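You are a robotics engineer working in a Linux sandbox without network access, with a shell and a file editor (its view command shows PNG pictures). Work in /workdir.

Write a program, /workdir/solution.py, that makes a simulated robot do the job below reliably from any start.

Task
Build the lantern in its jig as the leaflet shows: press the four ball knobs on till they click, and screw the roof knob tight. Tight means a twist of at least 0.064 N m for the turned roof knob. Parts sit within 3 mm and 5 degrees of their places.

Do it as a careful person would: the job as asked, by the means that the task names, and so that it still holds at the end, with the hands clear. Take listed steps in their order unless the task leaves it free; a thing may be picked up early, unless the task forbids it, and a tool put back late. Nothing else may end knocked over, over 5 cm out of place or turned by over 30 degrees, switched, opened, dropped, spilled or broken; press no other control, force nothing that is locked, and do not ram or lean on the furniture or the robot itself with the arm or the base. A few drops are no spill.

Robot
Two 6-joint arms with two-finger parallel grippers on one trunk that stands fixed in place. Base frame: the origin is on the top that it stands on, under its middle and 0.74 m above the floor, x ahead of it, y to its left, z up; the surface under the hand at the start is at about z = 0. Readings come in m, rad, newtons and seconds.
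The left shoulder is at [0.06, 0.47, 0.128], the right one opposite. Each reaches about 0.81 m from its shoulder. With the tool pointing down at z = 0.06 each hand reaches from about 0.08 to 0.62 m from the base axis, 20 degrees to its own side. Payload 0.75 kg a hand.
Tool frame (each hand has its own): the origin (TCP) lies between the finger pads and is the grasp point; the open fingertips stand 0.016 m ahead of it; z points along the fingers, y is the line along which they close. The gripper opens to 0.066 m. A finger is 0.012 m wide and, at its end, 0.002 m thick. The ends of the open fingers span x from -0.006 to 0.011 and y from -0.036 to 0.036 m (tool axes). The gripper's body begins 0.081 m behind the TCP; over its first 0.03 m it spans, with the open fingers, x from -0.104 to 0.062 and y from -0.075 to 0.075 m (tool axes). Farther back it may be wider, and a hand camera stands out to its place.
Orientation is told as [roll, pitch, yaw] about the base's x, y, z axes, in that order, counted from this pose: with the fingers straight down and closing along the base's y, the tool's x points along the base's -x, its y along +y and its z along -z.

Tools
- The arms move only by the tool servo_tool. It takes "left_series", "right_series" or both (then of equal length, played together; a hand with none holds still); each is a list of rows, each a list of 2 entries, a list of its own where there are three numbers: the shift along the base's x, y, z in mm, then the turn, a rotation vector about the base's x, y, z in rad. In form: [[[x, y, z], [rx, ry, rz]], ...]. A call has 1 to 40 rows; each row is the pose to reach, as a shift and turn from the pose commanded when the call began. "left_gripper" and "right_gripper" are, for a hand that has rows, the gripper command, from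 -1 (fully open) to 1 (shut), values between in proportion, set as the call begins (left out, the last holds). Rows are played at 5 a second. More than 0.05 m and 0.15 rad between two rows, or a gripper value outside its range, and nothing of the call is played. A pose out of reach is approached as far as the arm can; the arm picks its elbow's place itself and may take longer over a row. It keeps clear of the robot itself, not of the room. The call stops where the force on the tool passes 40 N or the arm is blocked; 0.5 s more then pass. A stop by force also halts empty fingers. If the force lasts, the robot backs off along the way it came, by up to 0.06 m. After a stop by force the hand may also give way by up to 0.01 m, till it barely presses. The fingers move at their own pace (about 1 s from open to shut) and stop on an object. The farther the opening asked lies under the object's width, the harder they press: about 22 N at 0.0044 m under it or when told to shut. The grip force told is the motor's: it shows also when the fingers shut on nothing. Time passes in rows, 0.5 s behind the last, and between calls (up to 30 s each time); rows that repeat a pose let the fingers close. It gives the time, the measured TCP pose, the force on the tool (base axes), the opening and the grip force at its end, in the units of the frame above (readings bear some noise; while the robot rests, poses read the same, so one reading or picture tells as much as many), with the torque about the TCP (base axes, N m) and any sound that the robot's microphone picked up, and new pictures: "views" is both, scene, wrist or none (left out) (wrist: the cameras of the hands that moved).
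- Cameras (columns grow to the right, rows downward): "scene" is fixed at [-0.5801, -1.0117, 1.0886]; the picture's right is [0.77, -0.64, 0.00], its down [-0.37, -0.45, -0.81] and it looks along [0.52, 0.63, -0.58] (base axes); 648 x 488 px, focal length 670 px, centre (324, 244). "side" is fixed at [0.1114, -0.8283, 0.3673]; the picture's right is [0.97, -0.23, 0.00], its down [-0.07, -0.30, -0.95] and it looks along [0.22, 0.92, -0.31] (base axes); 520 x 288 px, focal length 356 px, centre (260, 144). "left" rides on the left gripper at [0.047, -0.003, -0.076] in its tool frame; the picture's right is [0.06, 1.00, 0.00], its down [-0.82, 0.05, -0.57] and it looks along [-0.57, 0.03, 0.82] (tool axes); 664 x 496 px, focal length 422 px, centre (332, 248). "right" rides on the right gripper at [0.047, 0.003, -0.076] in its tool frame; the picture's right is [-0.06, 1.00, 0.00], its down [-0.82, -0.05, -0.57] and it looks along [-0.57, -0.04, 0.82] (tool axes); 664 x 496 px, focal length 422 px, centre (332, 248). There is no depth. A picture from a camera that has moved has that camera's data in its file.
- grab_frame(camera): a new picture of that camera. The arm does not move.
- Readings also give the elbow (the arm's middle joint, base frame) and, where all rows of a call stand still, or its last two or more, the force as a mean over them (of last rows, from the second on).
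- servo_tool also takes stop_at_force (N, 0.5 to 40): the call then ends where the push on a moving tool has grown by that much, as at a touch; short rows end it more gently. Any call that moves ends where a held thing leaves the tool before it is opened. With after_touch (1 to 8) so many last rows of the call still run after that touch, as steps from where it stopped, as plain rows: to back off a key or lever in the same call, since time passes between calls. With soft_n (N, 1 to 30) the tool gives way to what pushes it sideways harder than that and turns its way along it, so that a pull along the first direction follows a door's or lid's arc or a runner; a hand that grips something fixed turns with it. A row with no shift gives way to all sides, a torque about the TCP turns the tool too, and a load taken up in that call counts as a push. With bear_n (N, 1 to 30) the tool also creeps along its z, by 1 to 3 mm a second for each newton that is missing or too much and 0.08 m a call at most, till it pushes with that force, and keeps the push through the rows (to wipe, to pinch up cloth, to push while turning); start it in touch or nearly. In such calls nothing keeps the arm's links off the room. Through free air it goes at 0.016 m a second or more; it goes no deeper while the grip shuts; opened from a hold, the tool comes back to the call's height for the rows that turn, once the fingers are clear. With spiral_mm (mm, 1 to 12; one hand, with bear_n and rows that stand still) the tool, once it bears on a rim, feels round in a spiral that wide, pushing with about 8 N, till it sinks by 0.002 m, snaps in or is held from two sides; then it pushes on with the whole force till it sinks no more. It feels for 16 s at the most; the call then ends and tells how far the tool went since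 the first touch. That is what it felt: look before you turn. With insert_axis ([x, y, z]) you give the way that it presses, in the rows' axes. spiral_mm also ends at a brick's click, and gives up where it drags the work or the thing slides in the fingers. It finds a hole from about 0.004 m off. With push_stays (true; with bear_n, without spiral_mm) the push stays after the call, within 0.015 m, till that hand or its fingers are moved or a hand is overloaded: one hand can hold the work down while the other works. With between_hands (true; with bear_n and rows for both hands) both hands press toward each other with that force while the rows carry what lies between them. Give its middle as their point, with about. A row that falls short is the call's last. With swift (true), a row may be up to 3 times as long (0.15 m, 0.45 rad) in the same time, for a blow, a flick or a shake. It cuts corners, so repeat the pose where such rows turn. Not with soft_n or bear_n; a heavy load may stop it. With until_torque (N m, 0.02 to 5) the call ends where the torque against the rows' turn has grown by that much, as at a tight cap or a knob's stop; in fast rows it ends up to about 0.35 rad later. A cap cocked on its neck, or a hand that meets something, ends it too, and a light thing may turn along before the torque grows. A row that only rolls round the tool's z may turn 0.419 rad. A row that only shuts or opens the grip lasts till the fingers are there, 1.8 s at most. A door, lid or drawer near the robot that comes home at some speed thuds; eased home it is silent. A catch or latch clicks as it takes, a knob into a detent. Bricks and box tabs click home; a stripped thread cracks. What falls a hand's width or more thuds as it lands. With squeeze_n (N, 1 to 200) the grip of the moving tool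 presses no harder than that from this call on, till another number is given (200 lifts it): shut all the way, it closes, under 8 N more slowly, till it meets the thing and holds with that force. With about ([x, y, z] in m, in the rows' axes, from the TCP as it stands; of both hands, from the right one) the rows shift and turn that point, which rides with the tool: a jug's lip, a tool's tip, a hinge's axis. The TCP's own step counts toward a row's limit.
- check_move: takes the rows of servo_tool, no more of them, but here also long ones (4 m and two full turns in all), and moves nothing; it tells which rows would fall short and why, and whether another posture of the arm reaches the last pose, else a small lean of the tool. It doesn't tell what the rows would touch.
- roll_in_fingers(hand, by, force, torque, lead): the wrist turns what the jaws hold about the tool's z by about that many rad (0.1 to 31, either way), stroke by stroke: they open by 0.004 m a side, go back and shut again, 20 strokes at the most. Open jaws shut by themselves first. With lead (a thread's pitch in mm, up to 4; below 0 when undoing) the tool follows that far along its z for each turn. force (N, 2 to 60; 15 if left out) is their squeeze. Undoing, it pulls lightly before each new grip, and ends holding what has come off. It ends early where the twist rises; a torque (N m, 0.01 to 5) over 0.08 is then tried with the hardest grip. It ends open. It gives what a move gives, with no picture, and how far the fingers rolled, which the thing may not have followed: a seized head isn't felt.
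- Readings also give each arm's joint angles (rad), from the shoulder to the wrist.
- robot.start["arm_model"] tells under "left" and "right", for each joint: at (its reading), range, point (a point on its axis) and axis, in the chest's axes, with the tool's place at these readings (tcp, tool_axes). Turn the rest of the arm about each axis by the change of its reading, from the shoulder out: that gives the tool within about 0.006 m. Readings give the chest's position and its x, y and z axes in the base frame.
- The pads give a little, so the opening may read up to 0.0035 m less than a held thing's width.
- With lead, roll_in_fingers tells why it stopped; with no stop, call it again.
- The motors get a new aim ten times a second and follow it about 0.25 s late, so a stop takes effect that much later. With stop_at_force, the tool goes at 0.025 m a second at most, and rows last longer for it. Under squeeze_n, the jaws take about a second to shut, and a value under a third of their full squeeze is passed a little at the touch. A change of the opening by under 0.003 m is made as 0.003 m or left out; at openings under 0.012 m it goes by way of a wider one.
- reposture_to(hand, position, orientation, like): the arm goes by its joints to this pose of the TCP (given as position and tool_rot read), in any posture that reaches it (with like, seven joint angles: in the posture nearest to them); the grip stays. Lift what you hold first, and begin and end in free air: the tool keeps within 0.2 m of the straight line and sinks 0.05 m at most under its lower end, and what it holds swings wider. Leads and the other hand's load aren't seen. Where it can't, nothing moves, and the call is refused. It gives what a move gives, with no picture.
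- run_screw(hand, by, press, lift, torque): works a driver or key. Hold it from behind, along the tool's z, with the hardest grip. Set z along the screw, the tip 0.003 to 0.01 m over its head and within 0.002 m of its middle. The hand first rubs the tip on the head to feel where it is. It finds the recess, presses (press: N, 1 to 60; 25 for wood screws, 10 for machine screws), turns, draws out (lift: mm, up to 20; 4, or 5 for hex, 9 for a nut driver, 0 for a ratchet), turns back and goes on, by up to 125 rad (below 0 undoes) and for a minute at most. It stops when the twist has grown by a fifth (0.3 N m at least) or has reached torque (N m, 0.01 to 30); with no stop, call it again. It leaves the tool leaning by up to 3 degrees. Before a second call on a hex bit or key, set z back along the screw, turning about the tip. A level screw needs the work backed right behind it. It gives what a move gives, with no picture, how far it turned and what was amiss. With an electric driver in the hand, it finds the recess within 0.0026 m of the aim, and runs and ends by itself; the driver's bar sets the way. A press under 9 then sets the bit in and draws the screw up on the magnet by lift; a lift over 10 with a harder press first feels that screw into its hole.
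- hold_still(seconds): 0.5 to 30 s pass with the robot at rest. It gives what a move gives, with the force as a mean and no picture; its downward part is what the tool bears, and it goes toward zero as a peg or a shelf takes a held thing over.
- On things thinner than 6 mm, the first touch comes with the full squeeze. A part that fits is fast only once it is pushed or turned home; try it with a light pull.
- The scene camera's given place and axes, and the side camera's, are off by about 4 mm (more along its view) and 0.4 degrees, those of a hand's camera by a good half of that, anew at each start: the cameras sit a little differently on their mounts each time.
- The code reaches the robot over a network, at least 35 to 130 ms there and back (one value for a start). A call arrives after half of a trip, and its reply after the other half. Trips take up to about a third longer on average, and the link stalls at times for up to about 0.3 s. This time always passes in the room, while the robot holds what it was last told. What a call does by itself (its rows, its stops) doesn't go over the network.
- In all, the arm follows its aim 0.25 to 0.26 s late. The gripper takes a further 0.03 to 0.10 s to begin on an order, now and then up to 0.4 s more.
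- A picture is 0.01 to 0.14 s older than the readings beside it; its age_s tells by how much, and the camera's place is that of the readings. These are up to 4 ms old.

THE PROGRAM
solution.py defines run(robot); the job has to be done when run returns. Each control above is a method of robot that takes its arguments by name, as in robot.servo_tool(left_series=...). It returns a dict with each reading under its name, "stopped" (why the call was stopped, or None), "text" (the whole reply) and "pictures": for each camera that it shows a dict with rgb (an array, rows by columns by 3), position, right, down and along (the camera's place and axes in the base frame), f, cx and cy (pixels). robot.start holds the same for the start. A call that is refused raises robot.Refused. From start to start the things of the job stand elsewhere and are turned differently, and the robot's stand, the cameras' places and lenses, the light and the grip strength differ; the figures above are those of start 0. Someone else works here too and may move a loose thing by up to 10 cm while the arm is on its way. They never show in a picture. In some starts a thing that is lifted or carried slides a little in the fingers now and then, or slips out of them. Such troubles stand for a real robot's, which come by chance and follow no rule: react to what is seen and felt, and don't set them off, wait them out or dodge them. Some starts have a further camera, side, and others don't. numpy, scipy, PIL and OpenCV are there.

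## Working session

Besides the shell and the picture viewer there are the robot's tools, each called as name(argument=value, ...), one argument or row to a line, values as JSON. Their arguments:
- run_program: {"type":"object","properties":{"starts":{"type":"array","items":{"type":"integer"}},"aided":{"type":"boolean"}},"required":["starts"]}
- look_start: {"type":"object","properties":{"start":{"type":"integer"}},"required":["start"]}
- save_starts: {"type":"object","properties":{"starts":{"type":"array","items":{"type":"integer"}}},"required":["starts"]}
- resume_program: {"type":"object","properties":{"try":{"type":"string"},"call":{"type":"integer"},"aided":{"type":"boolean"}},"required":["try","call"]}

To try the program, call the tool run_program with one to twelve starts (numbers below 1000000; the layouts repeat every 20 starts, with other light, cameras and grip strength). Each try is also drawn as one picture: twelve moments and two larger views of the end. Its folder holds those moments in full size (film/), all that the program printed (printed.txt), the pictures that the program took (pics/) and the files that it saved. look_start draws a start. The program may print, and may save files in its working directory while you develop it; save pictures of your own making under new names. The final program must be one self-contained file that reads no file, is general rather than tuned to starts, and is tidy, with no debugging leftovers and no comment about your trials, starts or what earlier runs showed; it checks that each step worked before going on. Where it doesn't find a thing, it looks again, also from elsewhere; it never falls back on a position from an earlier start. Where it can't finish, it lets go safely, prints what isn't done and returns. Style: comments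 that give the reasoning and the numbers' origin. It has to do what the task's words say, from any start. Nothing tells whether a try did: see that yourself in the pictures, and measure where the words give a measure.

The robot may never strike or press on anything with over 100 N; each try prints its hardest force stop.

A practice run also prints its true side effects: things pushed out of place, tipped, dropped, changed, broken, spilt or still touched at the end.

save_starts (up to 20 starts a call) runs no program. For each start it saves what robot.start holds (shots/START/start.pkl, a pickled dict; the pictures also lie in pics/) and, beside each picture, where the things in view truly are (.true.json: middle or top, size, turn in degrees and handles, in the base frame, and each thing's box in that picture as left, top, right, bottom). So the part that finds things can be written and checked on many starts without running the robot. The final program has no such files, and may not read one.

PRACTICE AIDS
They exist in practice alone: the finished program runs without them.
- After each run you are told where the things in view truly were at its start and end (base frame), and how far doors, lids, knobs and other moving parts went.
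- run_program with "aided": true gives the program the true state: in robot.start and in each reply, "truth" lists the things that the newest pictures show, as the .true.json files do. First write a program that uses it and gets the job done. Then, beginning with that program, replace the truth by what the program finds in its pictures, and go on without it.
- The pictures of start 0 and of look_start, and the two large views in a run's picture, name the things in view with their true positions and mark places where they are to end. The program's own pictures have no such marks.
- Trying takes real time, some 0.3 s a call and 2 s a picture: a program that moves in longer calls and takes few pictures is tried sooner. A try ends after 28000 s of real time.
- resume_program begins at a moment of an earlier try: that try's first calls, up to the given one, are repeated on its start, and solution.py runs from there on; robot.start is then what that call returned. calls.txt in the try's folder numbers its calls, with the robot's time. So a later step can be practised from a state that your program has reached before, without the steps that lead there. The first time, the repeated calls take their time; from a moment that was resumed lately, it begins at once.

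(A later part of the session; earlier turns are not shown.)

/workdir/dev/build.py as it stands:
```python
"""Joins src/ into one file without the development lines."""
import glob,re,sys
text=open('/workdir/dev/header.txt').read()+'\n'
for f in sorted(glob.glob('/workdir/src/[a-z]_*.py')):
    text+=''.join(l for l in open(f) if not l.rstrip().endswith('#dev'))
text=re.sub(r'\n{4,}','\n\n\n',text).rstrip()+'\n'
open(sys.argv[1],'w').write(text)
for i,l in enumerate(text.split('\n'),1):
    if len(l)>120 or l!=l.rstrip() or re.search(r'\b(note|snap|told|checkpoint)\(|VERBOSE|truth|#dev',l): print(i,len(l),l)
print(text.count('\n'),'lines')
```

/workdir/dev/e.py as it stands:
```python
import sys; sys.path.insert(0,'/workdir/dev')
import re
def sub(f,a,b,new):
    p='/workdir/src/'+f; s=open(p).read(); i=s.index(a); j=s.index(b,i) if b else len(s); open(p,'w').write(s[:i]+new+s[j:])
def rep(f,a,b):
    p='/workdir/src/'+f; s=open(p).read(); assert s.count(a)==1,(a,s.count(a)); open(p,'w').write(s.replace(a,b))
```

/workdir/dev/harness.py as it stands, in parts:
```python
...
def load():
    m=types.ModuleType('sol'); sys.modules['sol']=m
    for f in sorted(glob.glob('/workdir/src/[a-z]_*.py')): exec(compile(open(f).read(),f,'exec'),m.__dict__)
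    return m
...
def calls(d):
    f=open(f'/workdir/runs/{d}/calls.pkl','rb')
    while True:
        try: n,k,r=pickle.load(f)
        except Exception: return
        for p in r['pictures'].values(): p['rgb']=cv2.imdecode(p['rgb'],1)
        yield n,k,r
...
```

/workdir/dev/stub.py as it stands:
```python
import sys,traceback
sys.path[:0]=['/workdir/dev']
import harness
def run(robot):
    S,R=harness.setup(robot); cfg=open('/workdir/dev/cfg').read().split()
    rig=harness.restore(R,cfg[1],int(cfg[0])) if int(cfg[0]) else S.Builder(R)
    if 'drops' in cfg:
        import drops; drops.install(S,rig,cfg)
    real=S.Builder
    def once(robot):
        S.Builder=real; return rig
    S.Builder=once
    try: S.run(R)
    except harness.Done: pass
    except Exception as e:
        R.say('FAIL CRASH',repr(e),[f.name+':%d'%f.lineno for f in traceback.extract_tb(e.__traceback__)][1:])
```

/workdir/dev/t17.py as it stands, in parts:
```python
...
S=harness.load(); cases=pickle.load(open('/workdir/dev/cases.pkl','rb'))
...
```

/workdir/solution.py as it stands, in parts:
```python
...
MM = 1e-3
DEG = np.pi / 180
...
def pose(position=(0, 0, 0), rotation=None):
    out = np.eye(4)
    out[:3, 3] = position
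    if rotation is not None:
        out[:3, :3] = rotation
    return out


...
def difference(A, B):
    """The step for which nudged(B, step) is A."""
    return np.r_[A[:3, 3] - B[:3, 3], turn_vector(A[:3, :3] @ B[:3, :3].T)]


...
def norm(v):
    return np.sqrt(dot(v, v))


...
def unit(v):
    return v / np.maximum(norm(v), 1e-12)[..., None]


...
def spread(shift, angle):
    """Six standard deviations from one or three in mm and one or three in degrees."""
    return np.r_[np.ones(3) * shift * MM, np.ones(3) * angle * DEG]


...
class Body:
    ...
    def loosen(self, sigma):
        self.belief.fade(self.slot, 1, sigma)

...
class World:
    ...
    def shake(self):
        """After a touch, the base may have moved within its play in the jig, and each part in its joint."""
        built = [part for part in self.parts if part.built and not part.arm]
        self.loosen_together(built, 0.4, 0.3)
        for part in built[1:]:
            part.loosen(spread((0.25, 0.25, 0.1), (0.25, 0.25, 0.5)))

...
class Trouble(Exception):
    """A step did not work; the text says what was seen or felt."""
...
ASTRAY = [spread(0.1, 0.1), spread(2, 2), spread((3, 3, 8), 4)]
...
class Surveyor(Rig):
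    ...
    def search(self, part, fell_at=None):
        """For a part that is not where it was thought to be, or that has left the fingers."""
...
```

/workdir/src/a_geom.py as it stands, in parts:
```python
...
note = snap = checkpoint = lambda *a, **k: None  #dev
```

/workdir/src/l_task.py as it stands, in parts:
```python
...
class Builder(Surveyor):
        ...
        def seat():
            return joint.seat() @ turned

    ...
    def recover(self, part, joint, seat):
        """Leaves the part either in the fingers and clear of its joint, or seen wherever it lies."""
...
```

View /workdir/runs/025_start230/film.png

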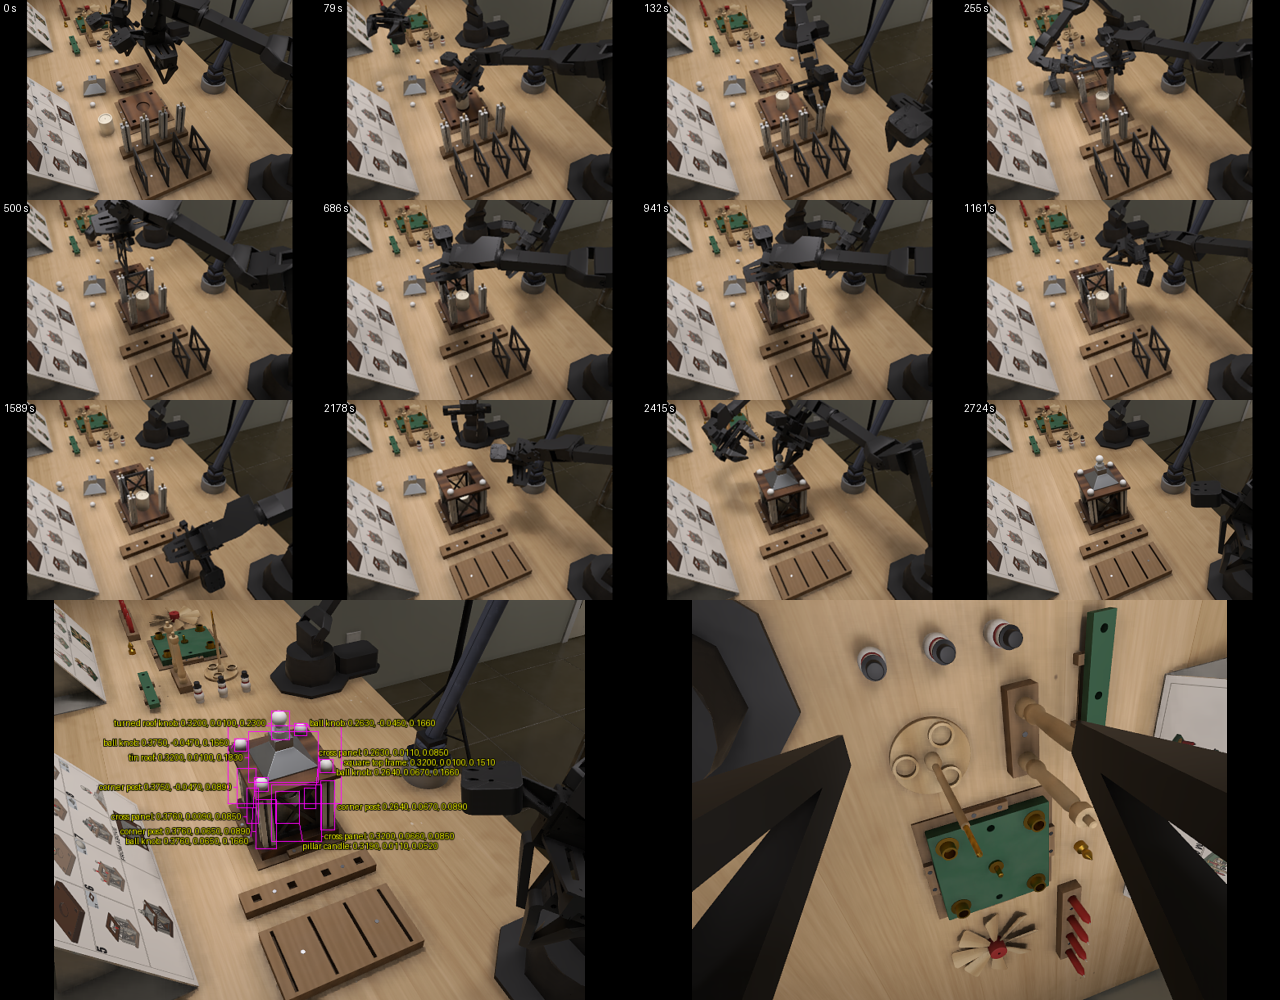

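```bash
cd /workdir && cat dev/mont.py; cat dev/harness.py | head -90; python3 - <<'E'
import json,glob,os
fs=sorted(glob.glob('runs/025_start230/pics/*.json'))
for f in fs:
    n=int(os.path.basename(f)[:3])
    if 42<=n<=75:
        j=json.load(open(f)); print(os.path.basename(f)[:-5],[round(v,3) for v in j['position']],end=' | ')
E
```

```text
import sys,cv2,numpy as np,os
def mont(files,out,cols=3,size=(664,496),lab=True):
    ims=[]
    for f in files:
        i=cv2.imread(f) if isinstance(f,str) else f
        i=cv2.resize(i,size,interpolation=cv2.INTER_AREA if size[0]<i.shape[1] else cv2.INTER_CUBIC)
        if isinstance(f,str) and lab: cv2.putText(i,os.path.basename(f)[:-4],(5,size[1]-8),0,0.6,(0,255,255),2)
        ims.append(i)
    while len(ims)%cols: ims.append(ims[0]*0)
    cv2.imwrite(out,np.vstack([np.hstack(ims[k:k+cols]) for k in range(0,len(ims),cols)]))
if __name__=='__main__':
    cols=int(sys.argv[1]); w=int(sys.argv[2])
    mont(sys.argv[3:],'/workdir/v/a.jpg',cols,(w,w*496//664))
"""Development harness: builds the program from src/, logs calls, saves overlays."""
import glob,sys,types,pickle,time,os,re
import numpy as np, cv2
def load():
    m=types.ModuleType('sol'); sys.modules['sol']=m
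    for f in sorted(glob.glob('/workdir/src/[a-z]_*.py')): exec(compile(open(f).read(),f,'exec'),m.__dict__)
    return m
class Logged:
    def __init__(s,robot):
        s._r=robot; s.start=robot.start; s.Refused=robot.Refused; s.n=0; s.f=open('calls.pkl','wb'); s.clock=robot.start['clock']; s.log=open('log.txt','w',buffering=1)
        s.dump('start',{},robot.start)
    def dump(s,name,k,r):
        r=dict(r); r['pictures']={c:{**p,'rgb':cv2.imencode('.jpg',p['rgb'],[1,96,cv2.IMWRITE_JPEG_SAMPLING_FACTOR,cv2.IMWRITE_JPEG_SAMPLING_FACTOR_444])[1]} for c,p in r.get('pictures',{}).items()}
        pickle.dump((name,k,r),s.f); s.f.flush()
    def say(s,*a): print('%d/%.0f'%(s.n,s.clock),*a,file=s.log)
    def __getattr__(s,name):
        def f(**k):
            r=getattr(s._r,name)(**k); s.n+=1; s.clock=r.get('clock',s.clock); s.dump(name,k,r)
            if r.get('stopped'): s.say('STOPPED',r['stopped'])
            extra=[l for l in r['text'].splitlines() if not re.match(r'(clock|left|right|chest)',l)]
            if extra: s.say('TEXT',extra)
            return r
        return f
def calls(d):
    f=open(f'/workdir/runs/{d}/calls.pkl','rb')
    while True:
        try: n,k,r=pickle.load(f)
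        except Exception: return
        for p in r['pictures'].values(): p['rgb']=cv2.imdecode(p['rgb'],1)
        yield n,k,r
def draw(view,outlines,text):
    im=view.rgb[...,::-1].copy()
    for l in outlines:
        if l.view is view:
            ok=(abs(l.misses)<1)&(l.trust>.25) if hasattr(l,'found') else np.ones(len(l))
            for p,k in zip(l.pixels,ok): cv2.circle(im,tuple(np.int32(p*16)),11,(0,255,0) if k else (0,0,255),-1,cv2.LINE_AA,4)
    cv2.putText(im,str(text),(5,18),0,0.55,(0,255,255),2); return im
def setup(robot):
    S=load(); R=Logged(robot); np.set_printoptions(suppress=True,precision=1,floatmode='fixed',linewidth=200); os.makedirs('o',exist_ok=True)
    S.note=R.say
    def snap(tag,fit,extra=()):
        for v in fit.views: cv2.imwrite('o/%04d_%s_%s.jpg'%(R.n,v.camera.name[0],tag),draw(v,list(v.marks)+fit.outlines+list(extra),'%d %s %s'%(R.n,v.camera.name,tag)))
    S.snap=snap
    def checkpoint(rig,k):
        r=rig.robot; rig.robot=None; pickle.dump((R.n,rig),open('ck%s.pkl'%k,'wb')); rig.robot=r; R.say('CHECKPOINT',k,'cpu %.0f'%time.process_time())
    S.checkpoint=checkpoint
    return S,R
def restore(R,d,k):
    n,rig=pickle.load(open(f'/workdir/runs/{d}/ck{k}.pkl','rb')); rig.robot=R; R.n=n; open('first','w').write(str(n))
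    for a in rig.world.arms: a.read(R.start)
    return rig
class Done(BaseException): pass
class Replay:
    """Feeds recorded replies to the program, whatever it asks for."""
    class Refused(Exception): pass
    def __init__(s,d,first,stop=10**9):
        s.it=calls(d); s.start=next(s.it)[2]; s.stop=stop
        s.n=int(open(f'/workdir/runs/{d}/first').read()) if os.path.exists(f'/workdir/runs/{d}/first') else 0
        while s.n<first: s.last=next(s.it)[2]; s.n+=1
    def __getattr__(s,name):
        def f(**k):
            if s.n>=s.stop: raise Done
            try: _,s.args,s.last=next(s.it)
            except StopIteration: raise Done
            s.n+=1; return s.last
        return f
def replay(d,k,stop=10**9,ckdir=None,quiet=False,keep=None):
    """Runs the steps from checkpoint k on recorded replies; gives S, rig, robot, and the frames' locals at the stop."""
    S=load(); np.set_printoptions(suppress=True,precision=1,floatmode='fixed',linewidth=200)
    if k:
        n,rig=pickle.load(open(f'/workdir/runs/{ckdir or d}/ck{k}.pkl','rb')); R=rig.robot=Replay(d,n,stop)
    else:
        R=Replay(d,0,stop); rig=S.Builder(R)
    if not quiet: S.note=lambda *a:print(R.n,*a)
    os.makedirs('/workdir/v/o',exist_ok=True)
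    def snap(tag,fit,extra=()):
        S.last_fit=fit
        if keep is not None: keep.append((R.n,tag,*pickle.loads(pickle.dumps((rig.world,fit.views)))))
        for v in fit.views: cv2.imwrite('/workdir/v/o/%04d_%s_%s.jpg'%(R.n,v.camera.name[0],tag),draw(v,list(v.marks)+fit.outlines+list(extra),'%d %s %s'%(R.n,v.camera.name,tag)))
    S.snap=snap; L={}
    try:
        for step in [rig.find_station,rig.find_parts,rig.assemble,rig.screw,rig.square_up][min(k,2):]: step()
    except BaseException as e:
        import traceback
        if not isinstance(e,Done): traceback.print_exc()
        tb=e.__traceback__
        while tb: L[tb.tb_frame.f_code.co_name]=tb.tb_frame.f_locals; tb=tb.tb_next
    return S,rig,R,L
042_left [0.279, 0.067, 0.161] | 042_right [0.497, -0.103, 0.158] | 049_left [0.279, 0.067, 0.14] | 049_right [0.256, -0.11, 0.191] | 059_left [0.279, 0.066, 0.129] | 059_right [0.256, -0.111, 0.192] | 066_left [0.268, 0.08, 0.172] | 066_right [0.256, -0.111, 0.192] | 072_right [0.245, 0.043, 0.21] | 075_right [0.247, 0.072, 0.169] | 
```

```bash
cd /workdir && python3 - <<'E'
import json,glob,os
T={int(l.split()[0]):float(l.split()[1]) for l in open('runs/025_start230/calls.txt')}
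fs=sorted(glob.glob('runs/025_start230/pics/*.json'),key=lambda f:int(os.path.basename(f).split('_')[0]))
for f in fs:
    n=int(os.path.basename(f).split('_')[0])
    if n and (560<=T[n]<=700 or 1380<T[n]<1480):
        j=json.load(open(f)); print(os.path.basename(f)[:-5],int(T[n]),[round(v*1000) for v in j['position']],end=' | ')
E
head -c 1500 dev/fake.py; ls src bak
```

```text
285_left 563 [429, 372, 146] | 293_right 577 [195, -44, 274] | 293_left 577 [376, 98, 319] | 299_right 588 [118, 118, 245] | 299_left 588 [374, 100, 290] | 307_right 604 [118, 118, 245] | 307_left 604 [374, 99, 283] | 309_right 609 [118, 118, 245] | 309_left 609 [373, 101, 287] | 321_left 633 [375, 101, 272] | 321_right 633 [117, 118, 245] | 329_right 647 [117, 118, 245] | 329_left 647 [375, 136, 196] | 332_left 653 [378, 132, 204] | 335_left 658 [376, 98, 166] | 340_left 668 [268, 118, 252] | 345_left 678 [374, 132, 205] | 348_left 682 [372, 101, 166] | 353_left 692 [263, 68, 245] | 659_left 1382 [372, 100, 167] | 664_left 1392 [257, 8, 292] | 668_left 1405 [374, 131, 206] | 672_left 1417 [372, 102, 164] | 677_left 1424 [238, 32, 259] | 682_left 1436 [373, 132, 205] | 685_left 1443 [371, 101, 166] | 689_left 1449 [241, 36, 277] | 692_left 1457 [372, 132, 207] | 695_left 1465 [372, 100, 166] | 699_left 1471 [228, 2, 282] | """Runs the program's planning on a perfect, blind robot."""
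import sys; sys.path[:0]=['/workdir/dev']
import harness,pickle,numpy as np,time,traceback,types
from lib import BB,truth_of
def fake(s,verbose=False,prepare=None):
    S=harness.load(); st=pickle.load(open(f'/workdir/shots/{s}/start.pkl','rb'))
    class Robot:
        start=st; clock=0; n=0; pics=0
        class Refused(Exception): pass
        def grab_frame(s,**k): return {}
        def servo_tool(s,**k):
            r=dict(st,stopped=None,heard='snap',left_moment=[0,0,.1],right_moment=[0,0,.1]); s.n+=1
            for a in W.arms:
                rows=k.get(a.name+'_series'); T=a.reading; w=a.width
                if rows:
                    X=np.array([[0]*6]+[x+y for x,y in rows]); assert len(rows)<=40
                    assert S.norm(np.diff(X[:,:3],axis=0)).max()<50
                    T=S.nudged(a.command,np.r_[X[-1,:3]*1e-3,X[-1,3:]]); n=len(rows)
                    if a.name+'_gripper' in k:
                        w=.033*(1-k[a.name+'_gripper'])
                        if w<1e-3: w=S.GRIPS[min((p for p in W.parts if p.found and p.name in S.GRIPS),key=lambda p:(S.norm(S.moved(p.T,p.shape.filling)[:,:3]-S.apply(a.T,S.PAD))).min()).name][0]*1e-3-5e-4
                r[a.name+'_position']=T[:3,3]; r[a.name+'_tool_rot']=S.Rotation.from_matrix(T[:3,:3]@S.DOWN.T).as_euler('xyz'); r[a.name+'_grip_width']=w
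            s.clock+=.2*n+.6; return r
    R=Robot(); rig=S.Builder(R); W=rig.world; S.STIFFNESS=S.STIFbak:
solution024.py
src017
src018
src019
src020
src021
src022
src024

src:
__pycache__
a_geom.py
b_shapes.py
c_vision.py
d_chain.py
e_arm.py
f_world.py
g_find.py
h_plan.py
i_rig.py
j_joints.py
k_look.py
l_task.pyTraceback (most recent call last):
  File "<stdin>", line 6, in <module>
KeyError: 1264
```

```bash
cd /workdir && P=runs/025_start230/pics && python3 dev/mont.py 3 520 $P/329_right.png $P/329_left.png $P/332_left.png $P/335_left.png $P/340_left.png $P/348_left.png
```

```text
(no output)
```

View /workdir/v/a.jpg

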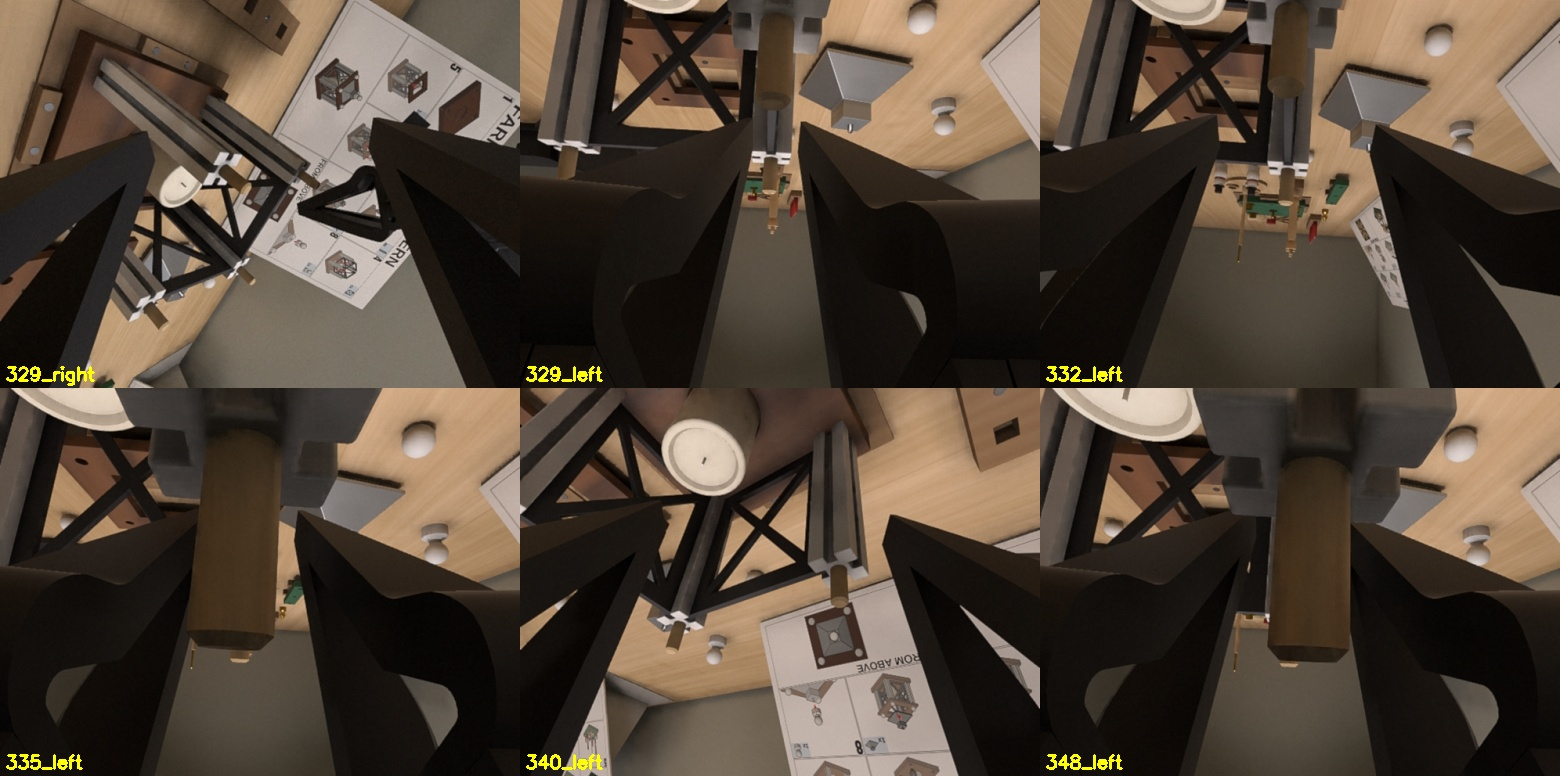

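```bash
cd /workdir && python3 - <<'E'
import json,glob,os
d='runs/025_start2547'
T={int(l.split()[0]):float(l.split()[1]) for l in open(d+'/calls.txt')}
fs=sorted(glob.glob(d+'/pics/*.json'),key=lambda f:(int(os.path.basename(f).split('_')[0]),f))
for f in fs:
    n=int(os.path.basename(f).split('_')[0])
    if 230<n<520:
        j=json.load(open(f)); print(os.path.basename(f)[:5],*[round(v*1000) for v in j['position']],end=' | ')
E
```

```text
235_l 261 126 218 | 235_r 364 -67 242 | 239_l 263 125 206 | 239_r 364 -67 242 | 244_l 264 135 246 | 244_r 364 -67 242 | 249_l 433 431 150 | 252_l 432 386 124 | 263_l 226 -44 293 | 263_r 354 -224 298 | 269_l 225 -46 262 | 269_r 203 -268 270 | 279_l 224 -44 265 | 279_r 203 -268 270 | 284_l 224 -45 262 | 284_r 203 -268 270 | 292_l 223 -46 263 | 292_r 367 -213 243 | 302_l 224 -47 262 | 302_r 367 -213 244 | 311_l 224 -44 260 | 311_r 368 -213 244 | 323_l 224 -46 260 | 323_r 368 -213 245 | 330_l 224 -43 261 | 330_r 368 -213 245 | 340_l 225 -45 257 | 340_r 368 -213 245 | 352_l 224 -43 261 | 352_r 174 -246 243 | 363_l 223 -44 262 | 363_r 174 -246 244 | 371_l 223 -46 259 | 371_r 174 -246 244 | 382_l 224 -48 289 | 382_r 338 -190 287 | 388_l 225 -46 260 | 388_r 202 -239 248 | 393_l 225 -47 258 | 393_r 202 -239 248 | 402_l 224 -46 262 | 402_r 202 -239 248 | 412_l 225 -48 259 | 412_r 355 -216 201 | 421_l 225 -45 260 | 421_r 355 -216 202 | 425_l 225 -46 255 | 425_r 355 -216 202 | 432_l 180 -47 162 | 432_r 355 -216 202 | 437_l 369 409 185 | 440_l 369 376 150 | 448_l 374 100 322 | 448_r 180 -22 315 | 452_l 374 100 322 | 452_r 138 108 233 | 459_l 373 102 302 | 459_r 216 -144 226 | 464_l 376 100 287 | 464_r 216 -144 226 | 471_l 373 135 217 | 471_r 216 -144 226 | 475_l 316 318 254 | 478_l 317 294 209 | 486_l 318 74 375 | 486_r 216 -144 227 | 489_l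 318 74 375 | 489_r 376 -134 292 | 492_l 318 75 351 | 492_r 376 -134 292 | 507_l 320 69 337 | 507_r 376 -134 293 | 514_l 293 74 271 | 514_r 376 -135 293 | 517_l 254 318 256 | 
```

```bash
cd /workdir && P=runs/025_start2547/pics && python3 dev/mont.py 3 560 $P/279_right.png $P/302_right.png $P/352_right.png $P/302_left.png $P/421_right.png $P/425_right.png
```

```text
(no output)
```

View /workdir/v/a.jpg

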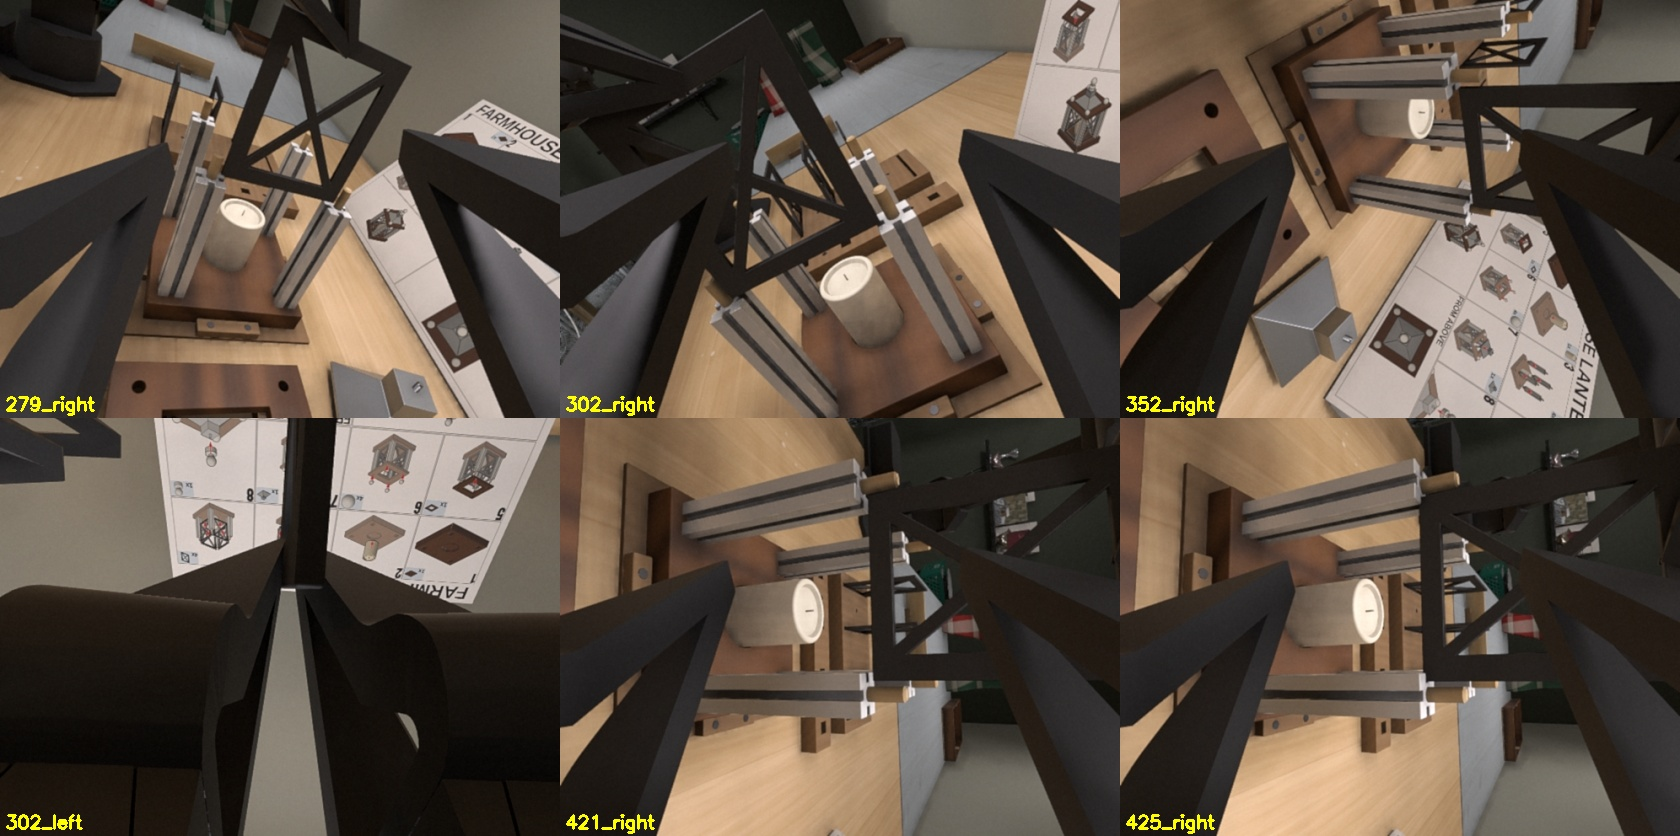

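```bash
cd /workdir && grep -n "def check" -A12 src/l_task.py && grep -n "def there" -A8 src/l_task.py && sed -n 1,14p src/l_task.py && cat dev/drops.py | head -60 && for f in runs/0{17,18,19,20,21,22}_start*/log.txt; do n=$(grep -c "STOPPED.*left the tool" $f); d=$(grep -ci "drop" $f); [ $n -gt 0 ] && echo "$f stops=$n drops=$d $(grep -m1 -A3 'STOPPED.*left the tool' $f | cut -c1-70 | tr '\n' '|')"; done | cut -c1-330 | head -30
```

```text
287:    def check(self, part, seat):
288-        self.world.shake()
289-        if not self.locate(part, self.world.arms, ASTRAY[:1], 0.6):
290-            self.search(part)
291-        error = difference(part.T @ pose(part.shape.centre), seat() @ pose(part.shape.centre))
292-        note('PLACED', part.name, error / spread(1, 1))  #dev
293-        if norm(error[:3]) > 2.5 * MM or norm(error[3:]) > 4 * DEG:
294-            raise Trouble(f"it is {norm(error[:3]) / MM:.1f} mm and {norm(error[3:]) / DEG:.0f} degrees off its place")
295-
296-    def recover(self, part, joint, seat):
297-        """Leaves the part either in the fingers and clear of its joint, or seen wherever it lies."""
298-        arm = part.arm
299-        if arm:
58:        def there():
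59-            if part.loose:
60-                return self.locate(part, [arm], [STANDING])
61-            # It is known from many pictures, and this camera sees a panel only edge on.
62-            return self.locate(part, [arm], [spread(0.2, 0.2)], 0.25 if part.shape.dark else 0.5)
63-
64-        self.travel(arm, postures[0], postures[1:], max(width, 46 * MM))
65-        if not there():
66-            return False


# ---------------------------------------------------------------- handling parts

# How a part may lie otherwise than expected between the fingers (tool axes, about the pads):
# as it was gripped, and after it has slid.
IN_HAND = spread((1.0, 0.4, 1.0), (1.0, 2.5, 1.2))
SLID = spread((7, 0.6, 7), (1.5, 6, 1.5))

BITE = 1.3                  # mm that a part has to be seen inside its joint to count as entered
TIGHT = 0.064               # N m
SHORT_STROKE = 20 * DEG     # to either side; on a longer one, slipping fingers wander off the knob


"""Practice only: lets parts fall on the way, to exercise the recovery."""
import numpy as np,harness
def install(S,rig,cfg):
    seed=int(rig.robot.start['pictures']['scene']['rgb'].sum())%100000; rnd=np.random.default_rng(seed)
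    names=[n.replace('_',' ') for n in cfg[cfg.index('drops')+1].split(',')]; todo={n:int(rnd.integers(5,22)) for n in names if n!='ball knob' or seed%2 or len(names)<4}
    plain=S.Rig.play
    def play(self,paths,**o):
        arm=next(iter(paths)); P=paths[arm]
        if len(paths)==1 and arm.held and arm.held.name in todo and not arm.held.built and 'views' not in o and arm.name+'_gripper' not in o:
            name=arm.held.name
            if todo[name]>=len(P)-1: todo[name]=max(todo[name]-len(P),1)
            else:
                k=todo.pop(name)
                plain(self,{arm:P[:k]},**o); S.note('DROP',name,arm.held.T[:3,3]*1e3)
                plain(self,{arm:P[k:k+3]},**S.opening(arm,min(S.OPEN,arm.width+0.012)))
                r=plain(self,{arm:[arm.command]*5},**S.opening(arm,0)); r['stopped']='the held thing left the tool'; return r
        return plain(self,paths,**o)
    S.Rig.play=play
    if 'until' in cfg:
        n=int(cfg[cfg.index('until')+1]); ck=S.checkpoint
        def checkpoint(rig,k):
            ck(rig,k)
            if k>=n: raise harness.Done
        S.checkpoint=checkpoint
runs/020_start101/log.txt stops=1 drops=0 516/1067 STOPPED stopped in row 7 (right hand): the held thing left th|516/1067 TEXT ['stopped in row 7 (right hand): the held thing left the|516/1067 MISHAP the right arm stopped: stopped in row 7 (right hand): |516/1067 FETCH ball knob right lean 25 cost 0.9 [0.0 0.0 8.5] [372.4 -|
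runs/021_start135/log.txt stops=1 drops=3 509/1084 STOPPED stopped in row 6 (right hand): the held thing left th|509/1084 TEXT ['stopped in row 6 (right hand): the held thing left the|509/1084 MISHAP the right arm stopped: stopped in row 6 (right hand): |513/1093 SEARCH ball knob|
runs/022_start147/log.txt stops=1 drops=0 484/1056 STOPPED stopped in row 7 (right hand): the held thing left th|484/1056 TEXT ['stopped in row 7 (right hand): the held thing left the|484/1056 MISHAP the right arm stopped: stopped in row 7 (right hand): |488/1065 SEARCH frame|
runs/022_start151/log.txt stops=1 drops=0 734/1602 STOPPED stopped in row 10 (left hand): the held thing left th|734/1602 TEXT ['stopped in row 10 (left hand): the held thing left the|734/1602 FAIL the left arm stopped: stopped in row 10 (left hand): the|739/1617 CHECKPOINT 18 cpu 153|grep: runs/017_start*/log.txt: No such file or directory
grep: runs/017_start*/log.txt: No such file or directory
bash: [: -gt: unary operator expected
grep: runs/018_start*/log.txt: No such file or directory
grep: runs/018_start*/log.txt: No such file or directory
bash: [: -gt: unary operator expected
grep: runs/019_start*/log.txt: No such file or directory
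grep: runs/019_start*/log.txt: No such file or directory
bash: [: -gt: unary operator expected
```

```bash
cd /workdir && export OMP_NUM_THREADS=1 OPENBLAS_NUM_THREADS=1 && python3 - <<'E'
import sys; sys.path.insert(0,'dev')
from e import *
sub('l_task.py','    def check(self, part, seat):','    def recover(','''    def check(self, part, seat):
        """The cameras first look from where they happen to be, which may be a poor place for it.
        So a fault counts only once a view chosen for the part bears it out."""
        def error():
            step = difference(part.T @ pose(part.shape.centre), seat() @ pose(part.shape.centre))
            return norm(step.reshape(2, 3)) / (MM, DEG)

        self.world.shake()
        if not self.locate(part, self.world.arms, ASTRAY[:1], 0.6):
            self.search(part)
        elif any(error() > SEATED):
            note('DOUBTED', part.name, error())  #dev
            part.loosen(ASTRAY[1])
            self.search(part)
        note('PLACED', part.name, error())  #dev
        if any(error() > SEATED):
            raise Trouble("it is {:.1f} mm and {:.0f} degrees off its place".format(*error()))

''')
rep('l_task.py','''            # It is known from many pictures, and this camera sees a panel only edge on.
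            return self.locate(part, [arm], [spread(0.2, 0.2)], 0.25 if part.shape.dark else 0.5)
''','''            # It is known from many pictures. This camera sees a panel only edge on, and not at all
            # behind a post; the posts then guide the hand.
            seen = self.locate(part, [arm], [spread(0.2, 0.2)], 0.25 if part.shape.dark else 0.5)
            return seen or (part.shape.dark and part.built)
''')
rep('l_task.py','''TIGHT = 0.064 ''','''SEATED = 2.5, 4             # mm and degrees; the task allows 3 and 5
TIGHT = 0.064 ''')
E
cat > dev/alarms.py <<'E'
"""Practice only: spoils the first check of parts, and makes the program take each built panel again."""
import numpy as np,harness
def install(S,rig):
    rnd=np.random.default_rng(int(rig.robot.start['pictures']['scene']['rgb'].sum())%100000)
    check,locate,had=S.Builder.check,S.Builder.locate,[]
    def spoilt(self,part,seat):
        if part in had: 
            check(self,part,seat)
            if sum(p.name=='panel' for p in had)==4: raise harness.Done
            return
        had.append(part)
        def once(self,p,*a):
            S.Builder.locate=locate; r=locate(self,p,*a)
            if r: self.world.belief.x[p.slot][:3]+=S.unit(rnd.standard_normal(3))*3.5e-3
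            return r
        S.Builder.locate=once
        check(self,part,seat)
        if part.name=='panel': raise S.Trouble('practice alarm')
    S.Builder.check=spoilt
E
sed -i "s/^    real=S.Builder/    if 'alarms' in cfg:\n        import alarms; alarms.install(S,rig)\n    real=S.Builder/" dev/stub.py && echo "0 alarms" > dev/cfg && python3 dev/build.py /tmp/new.py && diff /tmp/new.py solution.py; python3 dev/fake.py 10 2>&1 | tail -3; cp dev/stub.py solution.py
```

```text
2545 lines
2061d2060
< SEATED = 2.5, 4             # mm and degrees; the task allows 3 and 5
2109,2112c2108,2109
<             # It is known from many pictures. This camera sees a panel only edge on, and not at all
<             # behind a post; the posts then guide the hand.
<             seen = self.locate(part, [arm], [spread(0.2, 0.2)], 0.25 if part.shape.dark else 0.5)
<             return seen or (part.shape.dark and part.built)
---
>             # It is known from many pictures, and this camera sees a panel only edge on.
>             return self.locate(part, [arm], [spread(0.2, 0.2)], 0.25 if part.shape.dark else 0.5)
2328,2333d2324
<         """The cameras first look from where they happen to be, which may be a poor place for it.
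<         So a fault counts only once a view chosen for the part bears it out."""
<         def error():
<             step = difference(part.T @ pose(part.shape.centre), seat() @ pose(part.shape.centre))
<             return norm(step.reshape(2, 3)) / (MM, DEG)
< 
2337,2341c2328,2330
<         elif any(error() > SEATED):
<             part.loosen(ASTRAY[1])
<             self.search(part)
<         if any(error() > SEATED):
<             raise Trouble("it is {:.1f} mm and {:.0f} degrees off its place".format(*error()))
---
>         error = difference(part.T @ pose(part.shape.centre), seat() @ pose(part.shape.centre))
>         if norm(error[:3]) > 2.5 * MM or norm(error[3:]) > 4 * DEG:
>             raise Trouble(f"it is {norm(error[:3]) / MM:.1f} mm and {norm(error[3:]) / DEG:.0f} degrees off its place")
The lantern is built, and its roof knob is tight.
10 (320, 10) sim 1169 calls 550 pics 208 cpu 83 can:l20/0.5 pos:r40/1.1 pos:l25/0.6 pos:l20/0.4 pos:l10/0.2 pan:l60/6.4 pan:l40/1.6 pan:l-30/1.2 pan:l-30/0.9 fra:r-15/0.7z1 bal:r40/1.8 bal:r-30/1.3 bal:r20/1.0 bal:r15/0.8 roo:r-30/0.9 roo:r30/1.2 [('left', 'lean 35 reach 75')] ok
```

run_program(
  starts=[230,200,223,232],
  aided=true,
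)

```text
start 230: the program ran to its end; ended at 785 s after 392 calls; force stops 0; side effects: none; picture: runs/026_start230/film.png
truly, at the start (base frame, m): corner post middle [0.247, 0.165, 0.083], turned -90.0 degrees; cross panel middle [0.247, 0.285, 0.064], turned -90.0 degrees; corner post middle [0.309, 0.165, 0.083], turned -90.0 degrees; cross panel middle [0.309, 0.285, 0.064], turned -90.0 degrees; corner post middle [0.371, 0.165, 0.083], turned -90.0 degrees; cross panel middle [0.371, 0.285, 0.064], turned -90.0 degrees; corner post middle [0.433, 0.165, 0.083], turned -90.0 degrees; cross panel middle [0.433, 0.285, 0.064], turned -90.0 degrees; pillar candle middle [0.47, 0.047, 0.033], turned 28.0 degrees; square top frame middle [0.3, -0.19, 0.017], turned -90.0 degrees; tin roof middle [0.458, -0.198, 0.035], turned -102.0 degrees; ball knob middle [0.4, -0.377, 0.01], turned 99.0 degrees; ball knob middle [0.49, -0.098, 0.01], turned -132.0 degrees; ball knob middle [0.32, -0.336, 0.01], turned -49.0 degrees; ball knob middle [0.156, -0.288, 0.01], turned -160.0 degrees; turned roof knob middle [0.59, -0.251, 0.022], turned 124.0 degrees
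truly, at the end (base frame, m): corner post middle [0.376, -0.046, 0.089], turned -90.0 degrees; cross panel middle [0.264, 0.011, 0.085], turned -90.0 degrees; corner post middle [0.264, 0.066, 0.089], turned -90.0 degrees; cross panel middle [0.32, 0.066, 0.085], turned 0.0 degrees; corner post middle [0.376, 0.066, 0.089], turned -91.0 degrees; cross panel middle [0.376, 0.009, 0.085], turned -90.0 degrees; corner post middle [0.264, -0.046, 0.089], turned -90.0 degrees; cross panel middle [0.32, -0.046, 0.085], turned 0.0 degrees; pillar candle middle [0.32, 0.011, 0.052], turned 10.0 degrees; square top frame middle [0.3, -0.19, 0.017], turned -90.0 degrees; tin roof middle [0.458, -0.198, 0.035], turned -102.0 degrees; ball knob middle [0.4, -0.377, 0.01], turned 99.0 degrees; ball knob middle [0.49, -0.098, 0.01], turned -132.0 degrees; ball knob middle [0.32, -0.336, 0.01], turned -49.0 degrees; ball knob middle [0.156, -0.288, 0.01], turned -160.0 degrees; turned roof knob middle [0.59, -0.251, 0.022], turned 124.0 degrees
Setback with the panel: practice alarm.
Setback with the panel: practice alarm.
Setback with the panel: practice alarm.
Setback with the panel: practice alarm.

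start 200: the program ran to its end; ended at 957 s after 450 calls; force stops 0; side effects: none; picture: runs/026_start200/film.png
truly, at the start (base frame, m): corner post middle [0.247, 0.165, 0.083], turned -90.0 degrees; cross panel middle [0.247, 0.285, 0.064], turned -90.0 degrees; corner post middle [0.309, 0.165, 0.083], turned -90.0 degrees; cross panel middle [0.309, 0.285, 0.064], turned -90.0 degrees; corner post middle [0.371, 0.165, 0.083], turned -90.0 degrees; cross panel middle [0.371, 0.285, 0.064], turned -90.0 degrees; corner post middle [0.433, 0.165, 0.083], turned -90.0 degrees; cross panel middle [0.433, 0.285, 0.064], turned -90.0 degrees; pillar candle middle [0.486, 0.073, 0.033], turned -160.0 degrees; square top frame middle [0.3, -0.19, 0.017], turned -90.0 degrees; tin roof middle [0.496, -0.2, 0.035], turned 89.0 degrees; ball knob middle [0.409, -0.301, 0.01], turned -145.0 degrees; ball knob middle [0.365, -0.325, 0.01], turned 97.0 degrees; ball knob middle [0.503, -0.108, 0.01], turned -66.0 degrees; ball knob middle [0.276, -0.361, 0.01], turned -119.0 degrees; turned roof knob middle [0.496, 0.222, 0.022], turned 144.0 degrees
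truly, at the end (base frame, m): corner post middle [0.376, -0.045, 0.089], turned -90.0 degrees; cross panel middle [0.264, 0.011, 0.085], turned -89.0 degrees; corner post middle [0.263, 0.067, 0.089], turned -90.0 degrees; cross panel middle [0.319, 0.067, 0.085], turned -1.0 degrees; corner post middle [0.375, 0.067, 0.089], turned -90.0 degrees; cross panel middle [0.375, 0.01, 0.085], turned -90.0 degrees; corner post middle [0.264, -0.046, 0.089], turned -90.0 degrees; cross panel middle [0.319, -0.046, 0.085], turned 0.0 degrees; pillar candle middle [0.32, 0.012, 0.052], turned 169.0 degrees; square top frame middle [0.3, -0.19, 0.017], turned -90.0 degrees; tin roof middle [0.496, -0.2, 0.035], turned 89.0 degrees; ball knob middle [0.409, -0.301, 0.01], turned -145.0 degrees; ball knob middle [0.365, -0.325, 0.01], turned 97.0 degrees; ball knob middle [0.503, -0.108, 0.01], turned -66.0 degrees; ball knob middle [0.276, -0.361, 0.01], turned -119.0 degrees; turned roof knob middle [0.496, 0.222, 0.022], turned 144.0 degrees
Setback with the candle: the left arm stopped: stopped in row 5 (left hand): the held thing left the tool; the commanded pose is now the measured one.
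Setback with the panel: practice alarm.
Setback with the panel: practice alarm.
Setback with the panel: practice alarm.
Setback with the panel: practice alarm.

start 223: the program ran to its end; ended at 842 s after 415 calls; force stops 0; side effects: none; picture: runs/026_start223/film.png
truly, at the start (base frame, m): corner post middle [0.247, 0.215, 0.083], turned -90.0 degrees; cross panel middle [0.247, 0.335, 0.064], turned -90.0 degrees; corner post middle [0.309, 0.215, 0.083], turned -90.0 degrees; cross panel middle [0.309, 0.335, 0.064], turned -90.0 degrees; corner post middle [0.371, 0.215, 0.083], turned -90.0 degrees; cross panel middle [0.371, 0.335, 0.064], turned -90.0 degrees; corner post middle [0.433, 0.215, 0.083], turned -90.0 degrees; cross panel middle [0.433, 0.335, 0.064], turned -90.0 degrees; pillar candle middle [0.553, 0.396, 0.033], turned 173.0 degrees; square top frame middle [0.3, -0.14, 0.017], turned -90.0 degrees; tin roof middle [0.442, -0.202, 0.035], turned -176.0 degrees; ball knob middle [0.408, -0.285, 0.01], turned 109.0 degrees; ball knob middle [0.145, -0.016, 0.01], turned -25.0 degrees; ball knob middle [0.191, -0.176, 0.01], turned -7.0 degrees; ball knob middle [0.119, -0.18, 0.01], turned 116.0 degrees; turned roof knob middle [0.173, -0.082, 0.022], turned 149.0 degrees
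truly, at the end (base frame, m): corner post middle [0.376, 0.117, 0.089], turned -180.0 degrees; cross panel middle [0.263, 0.06, 0.085], turned 90.0 degrees; corner post middle [0.263, 0.117, 0.089], turned -91.0 degrees; cross panel middle [0.319, 0.117, 0.085], turned 0.0 degrees; corner post middle [0.263, 0.005, 0.089], turned -90.0 degrees; cross panel middle [0.375, 0.061, 0.085], turned -90.0 degrees; corner post middle [0.375, 0.005, 0.089], turned -90.0 degrees; cross panel middle [0.32, 0.005, 0.085], turned 1.0 degrees; pillar candle middle [0.319, 0.06, 0.052], turned 64.0 degrees; square top frame middle [0.3, -0.14, 0.017], turned -90.0 degrees; tin roof middle [0.442, -0.202, 0.035], turned -176.0 degrees; ball knob middle [0.408, -0.285, 0.01], turned 109.0 degrees; ball knob middle [0.145, -0.016, 0.01], turned -25.0 degrees; ball knob middle [0.191, -0.176, 0.01], turned -7.0 degrees; ball knob middle [0.119, -0.18, 0.01], turned 116.0 degrees; turned roof knob middle [0.173, -0.082, 0.022], turned 149.0 degrees
Setback with the panel: practice alarm.
Setback with the panel: practice alarm.
Setback with the panel: practice alarm.
Setback with the panel: practice alarm.

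start 232: the program ran to its end; ended at 810 s after 388 calls; force stops 0; side effects: none; picture: runs/026_start232/film.png
truly, at the start (base frame, m): corner post middle [0.197, 0.265, 0.083], turned -90.0 degrees; cross panel middle [0.197, 0.385, 0.064], turned -90.0 degrees; corner post middle [0.259, 0.265, 0.083], turned -90.0 degrees; cross panel middle [0.259, 0.385, 0.064], turned -90.0 degrees; corner post middle [0.321, 0.265, 0.083], turned -90.0 degrees; cross panel middle [0.321, 0.385, 0.064], turned -90.0 degrees; corner post middle [0.383, 0.265, 0.083], turned -90.0 degrees; cross panel middle [0.383, 0.385, 0.064], turned -90.0 degrees; pillar candle middle [0.374, 0.518, 0.033], turned 51.0 degrees; square top frame middle [0.25, -0.09, 0.017], turned -90.0 degrees; tin roof middle [0.385, -0.278, 0.035], turned -161.0 degrees; ball knob middle [0.201, -0.256, 0.01], turned -18.0 degrees; ball knob middle [0.113, -0.044, 0.01], turned -123.0 degrees; ball knob middle [0.136, 0.032, 0.01], turned -90.0 degrees; ball knob middle [0.454, -0.067, 0.01], turned -29.0 degrees; turned roof knob middle [0.46, 0.117, 0.022], turned -141.0 degrees
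truly, at the end (base frame, m): corner post middle [0.325, 0.167, 0.089], turned 180.0 degrees; cross panel middle [0.269, 0.167, 0.085], turned -180.0 degrees; corner post middle [0.214, 0.166, 0.089], turned -179.0 degrees; cross panel middle [0.214, 0.11, 0.085], turned -90.0 degrees; corner post middle [0.214, 0.054, 0.089], turned -89.0 degrees; cross panel middle [0.326, 0.11, 0.085], turned -90.0 degrees; corner post middle [0.326, 0.054, 0.089], turned -89.0 degrees; cross panel middle [0.27, 0.054, 0.085], turned 1.0 degrees; pillar candle middle [0.27, 0.109, 0.052], turned 177.0 degrees; square top frame middle [0.25, -0.09, 0.017], turned -90.0 degrees; tin roof middle [0.385, -0.278, 0.035], turned -161.0 degrees; ball knob middle [0.201, -0.256, 0.01], turned -18.0 degrees; ball knob middle [0.113, -0.044, 0.01], turned -123.0 degrees; ball knob middle [0.136, 0.032, 0.01], turned -90.0 degrees; ball knob middle [0.454, -0.067, 0.01], turned -29.0 degrees; turned roof knob middle [0.46, 0.117, 0.022], turned -141.0 degrees
Setback with the panel: practice alarm.
Setback with the panel: practice alarm.
Setback with the panel: practice alarm.
Setback with the panel: practice alarm.
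```

```bash
cd /workdir && python3 dev/build.py solution.py && python3 dev/lint.py; cp solution.py bak/solution027.py; cp -r src bak/src027; echo 0 > dev/cfg; for s in 230 200 223 232; do echo "== $s fetches: $(grep -c 'FETCH panel' runs/026_start$s/log.txt)"; grep -E "DOUBTED|PLACED" runs/026_start$s/log.txt | awk '{printf "%s %s %s %s; ", substr($2,1,1), substr($3,1,3), $4, $5}'; echo; done; grep -nE "note\(|snap\(|#dev|open\(|truth" solution.py
```

```text
2545 lines
unused def run
unused globals {'run'}
== 230 fetches: 8
D can [3.4 0.5]; P can [1.0 0.7]; D pos [3.4 0.3]; P pos [0.9 1.4]; D pos [3.8 0.4]; P pos [0.5 0.9]; D pos [3.4 0.3]; P pos [0.9 0.4]; D pos [3.5 0.2]; P pos [1.0 0.5]; D pan [3.6 0.3]; P pan [1.4 0.2]; P pan [0.6 0.7]; D pan [3.8 0.6]; P pan [1.0 0.2]; P pan [0.5 1.1]; D pan [4.1 0.4]; P pan [0.6 0.1]; P pan [0.8 0.3]; D pan [3.1 0.2]; P pan [1.4 0.4]; P pan [0.7 0.5]; 
== 200 fetches: 8
D can [3.7 0.5]; P can [1.6 0.6]; D pos [3.5 0.3]; P pos [0.9 0.4]; D pos [3.7 0.5]; P pos [0.5 0.5]; D pos [3.6 0.2]; P pos [0.5 0.4]; D pos [3.3 0.2]; P pos [0.4 0.3]; D pan [3.5 0.2]; P pan [0.8 0.1]; P pan [0.4 0.2]; D pan [2.7 0.4]; P pan [0.6 0.1]; P pan [1.0 0.6]; D pan [3.7 0.5]; P pan [1.7 0.1]; P pan [0.2 0.6]; D pan [2.6 0.4]; P pan [1.8 0.1]; P pan [0.4 0.3]; 
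== 223 fetches: 8
D can [3.0 0.2]; P can [1.1 0.5]; D pos [3.1 0.1]; P pos [0.2 0.3]; D pos [3.5 0.5]; P pos [0.4 0.4]; D pos [3.4 0.1]; P pos [0.5 1.0]; D pos [3.7 0.1]; P pos [0.3 0.8]; D pan [3.4 0.2]; P pan [1.0 0.3]; P pan [0.4 0.3]; D pan [4.0 0.1]; P pan [0.5 0.1]; P pan [0.8 0.3]; D pan [3.6 0.3]; P pan [0.7 0.5]; P pan [0.8 0.2]; D pan [3.2 0.4]; P pan [0.4 0.2]; P pan [0.3 0.3]; 
== 232 fetches: 8
D can [2.7 0.8]; P can [1.0 0.9]; D pos [3.3 0.4]; P pos [0.7 0.8]; D pos [3.1 0.2]; P pos [0.5 0.5]; D pos [3.3 0.1]; P pos [0.4 0.6]; D pos [3.6 0.2]; P pos [0.3 0.3]; D pan [3.6 0.3]; P pan [0.4 0.2]; P pan [0.4 0.3]; D pan [3.1 0.4]; P pan [0.7 0.2]; P pan [0.7 0.3]; D pan [3.8 0.2]; P pan [1.1 0.4]; P pan [0.8 0.3]; D pan [4.0 0.6]; P pan [0.6 0.2]; P pan [0.8 1.1]; 
```

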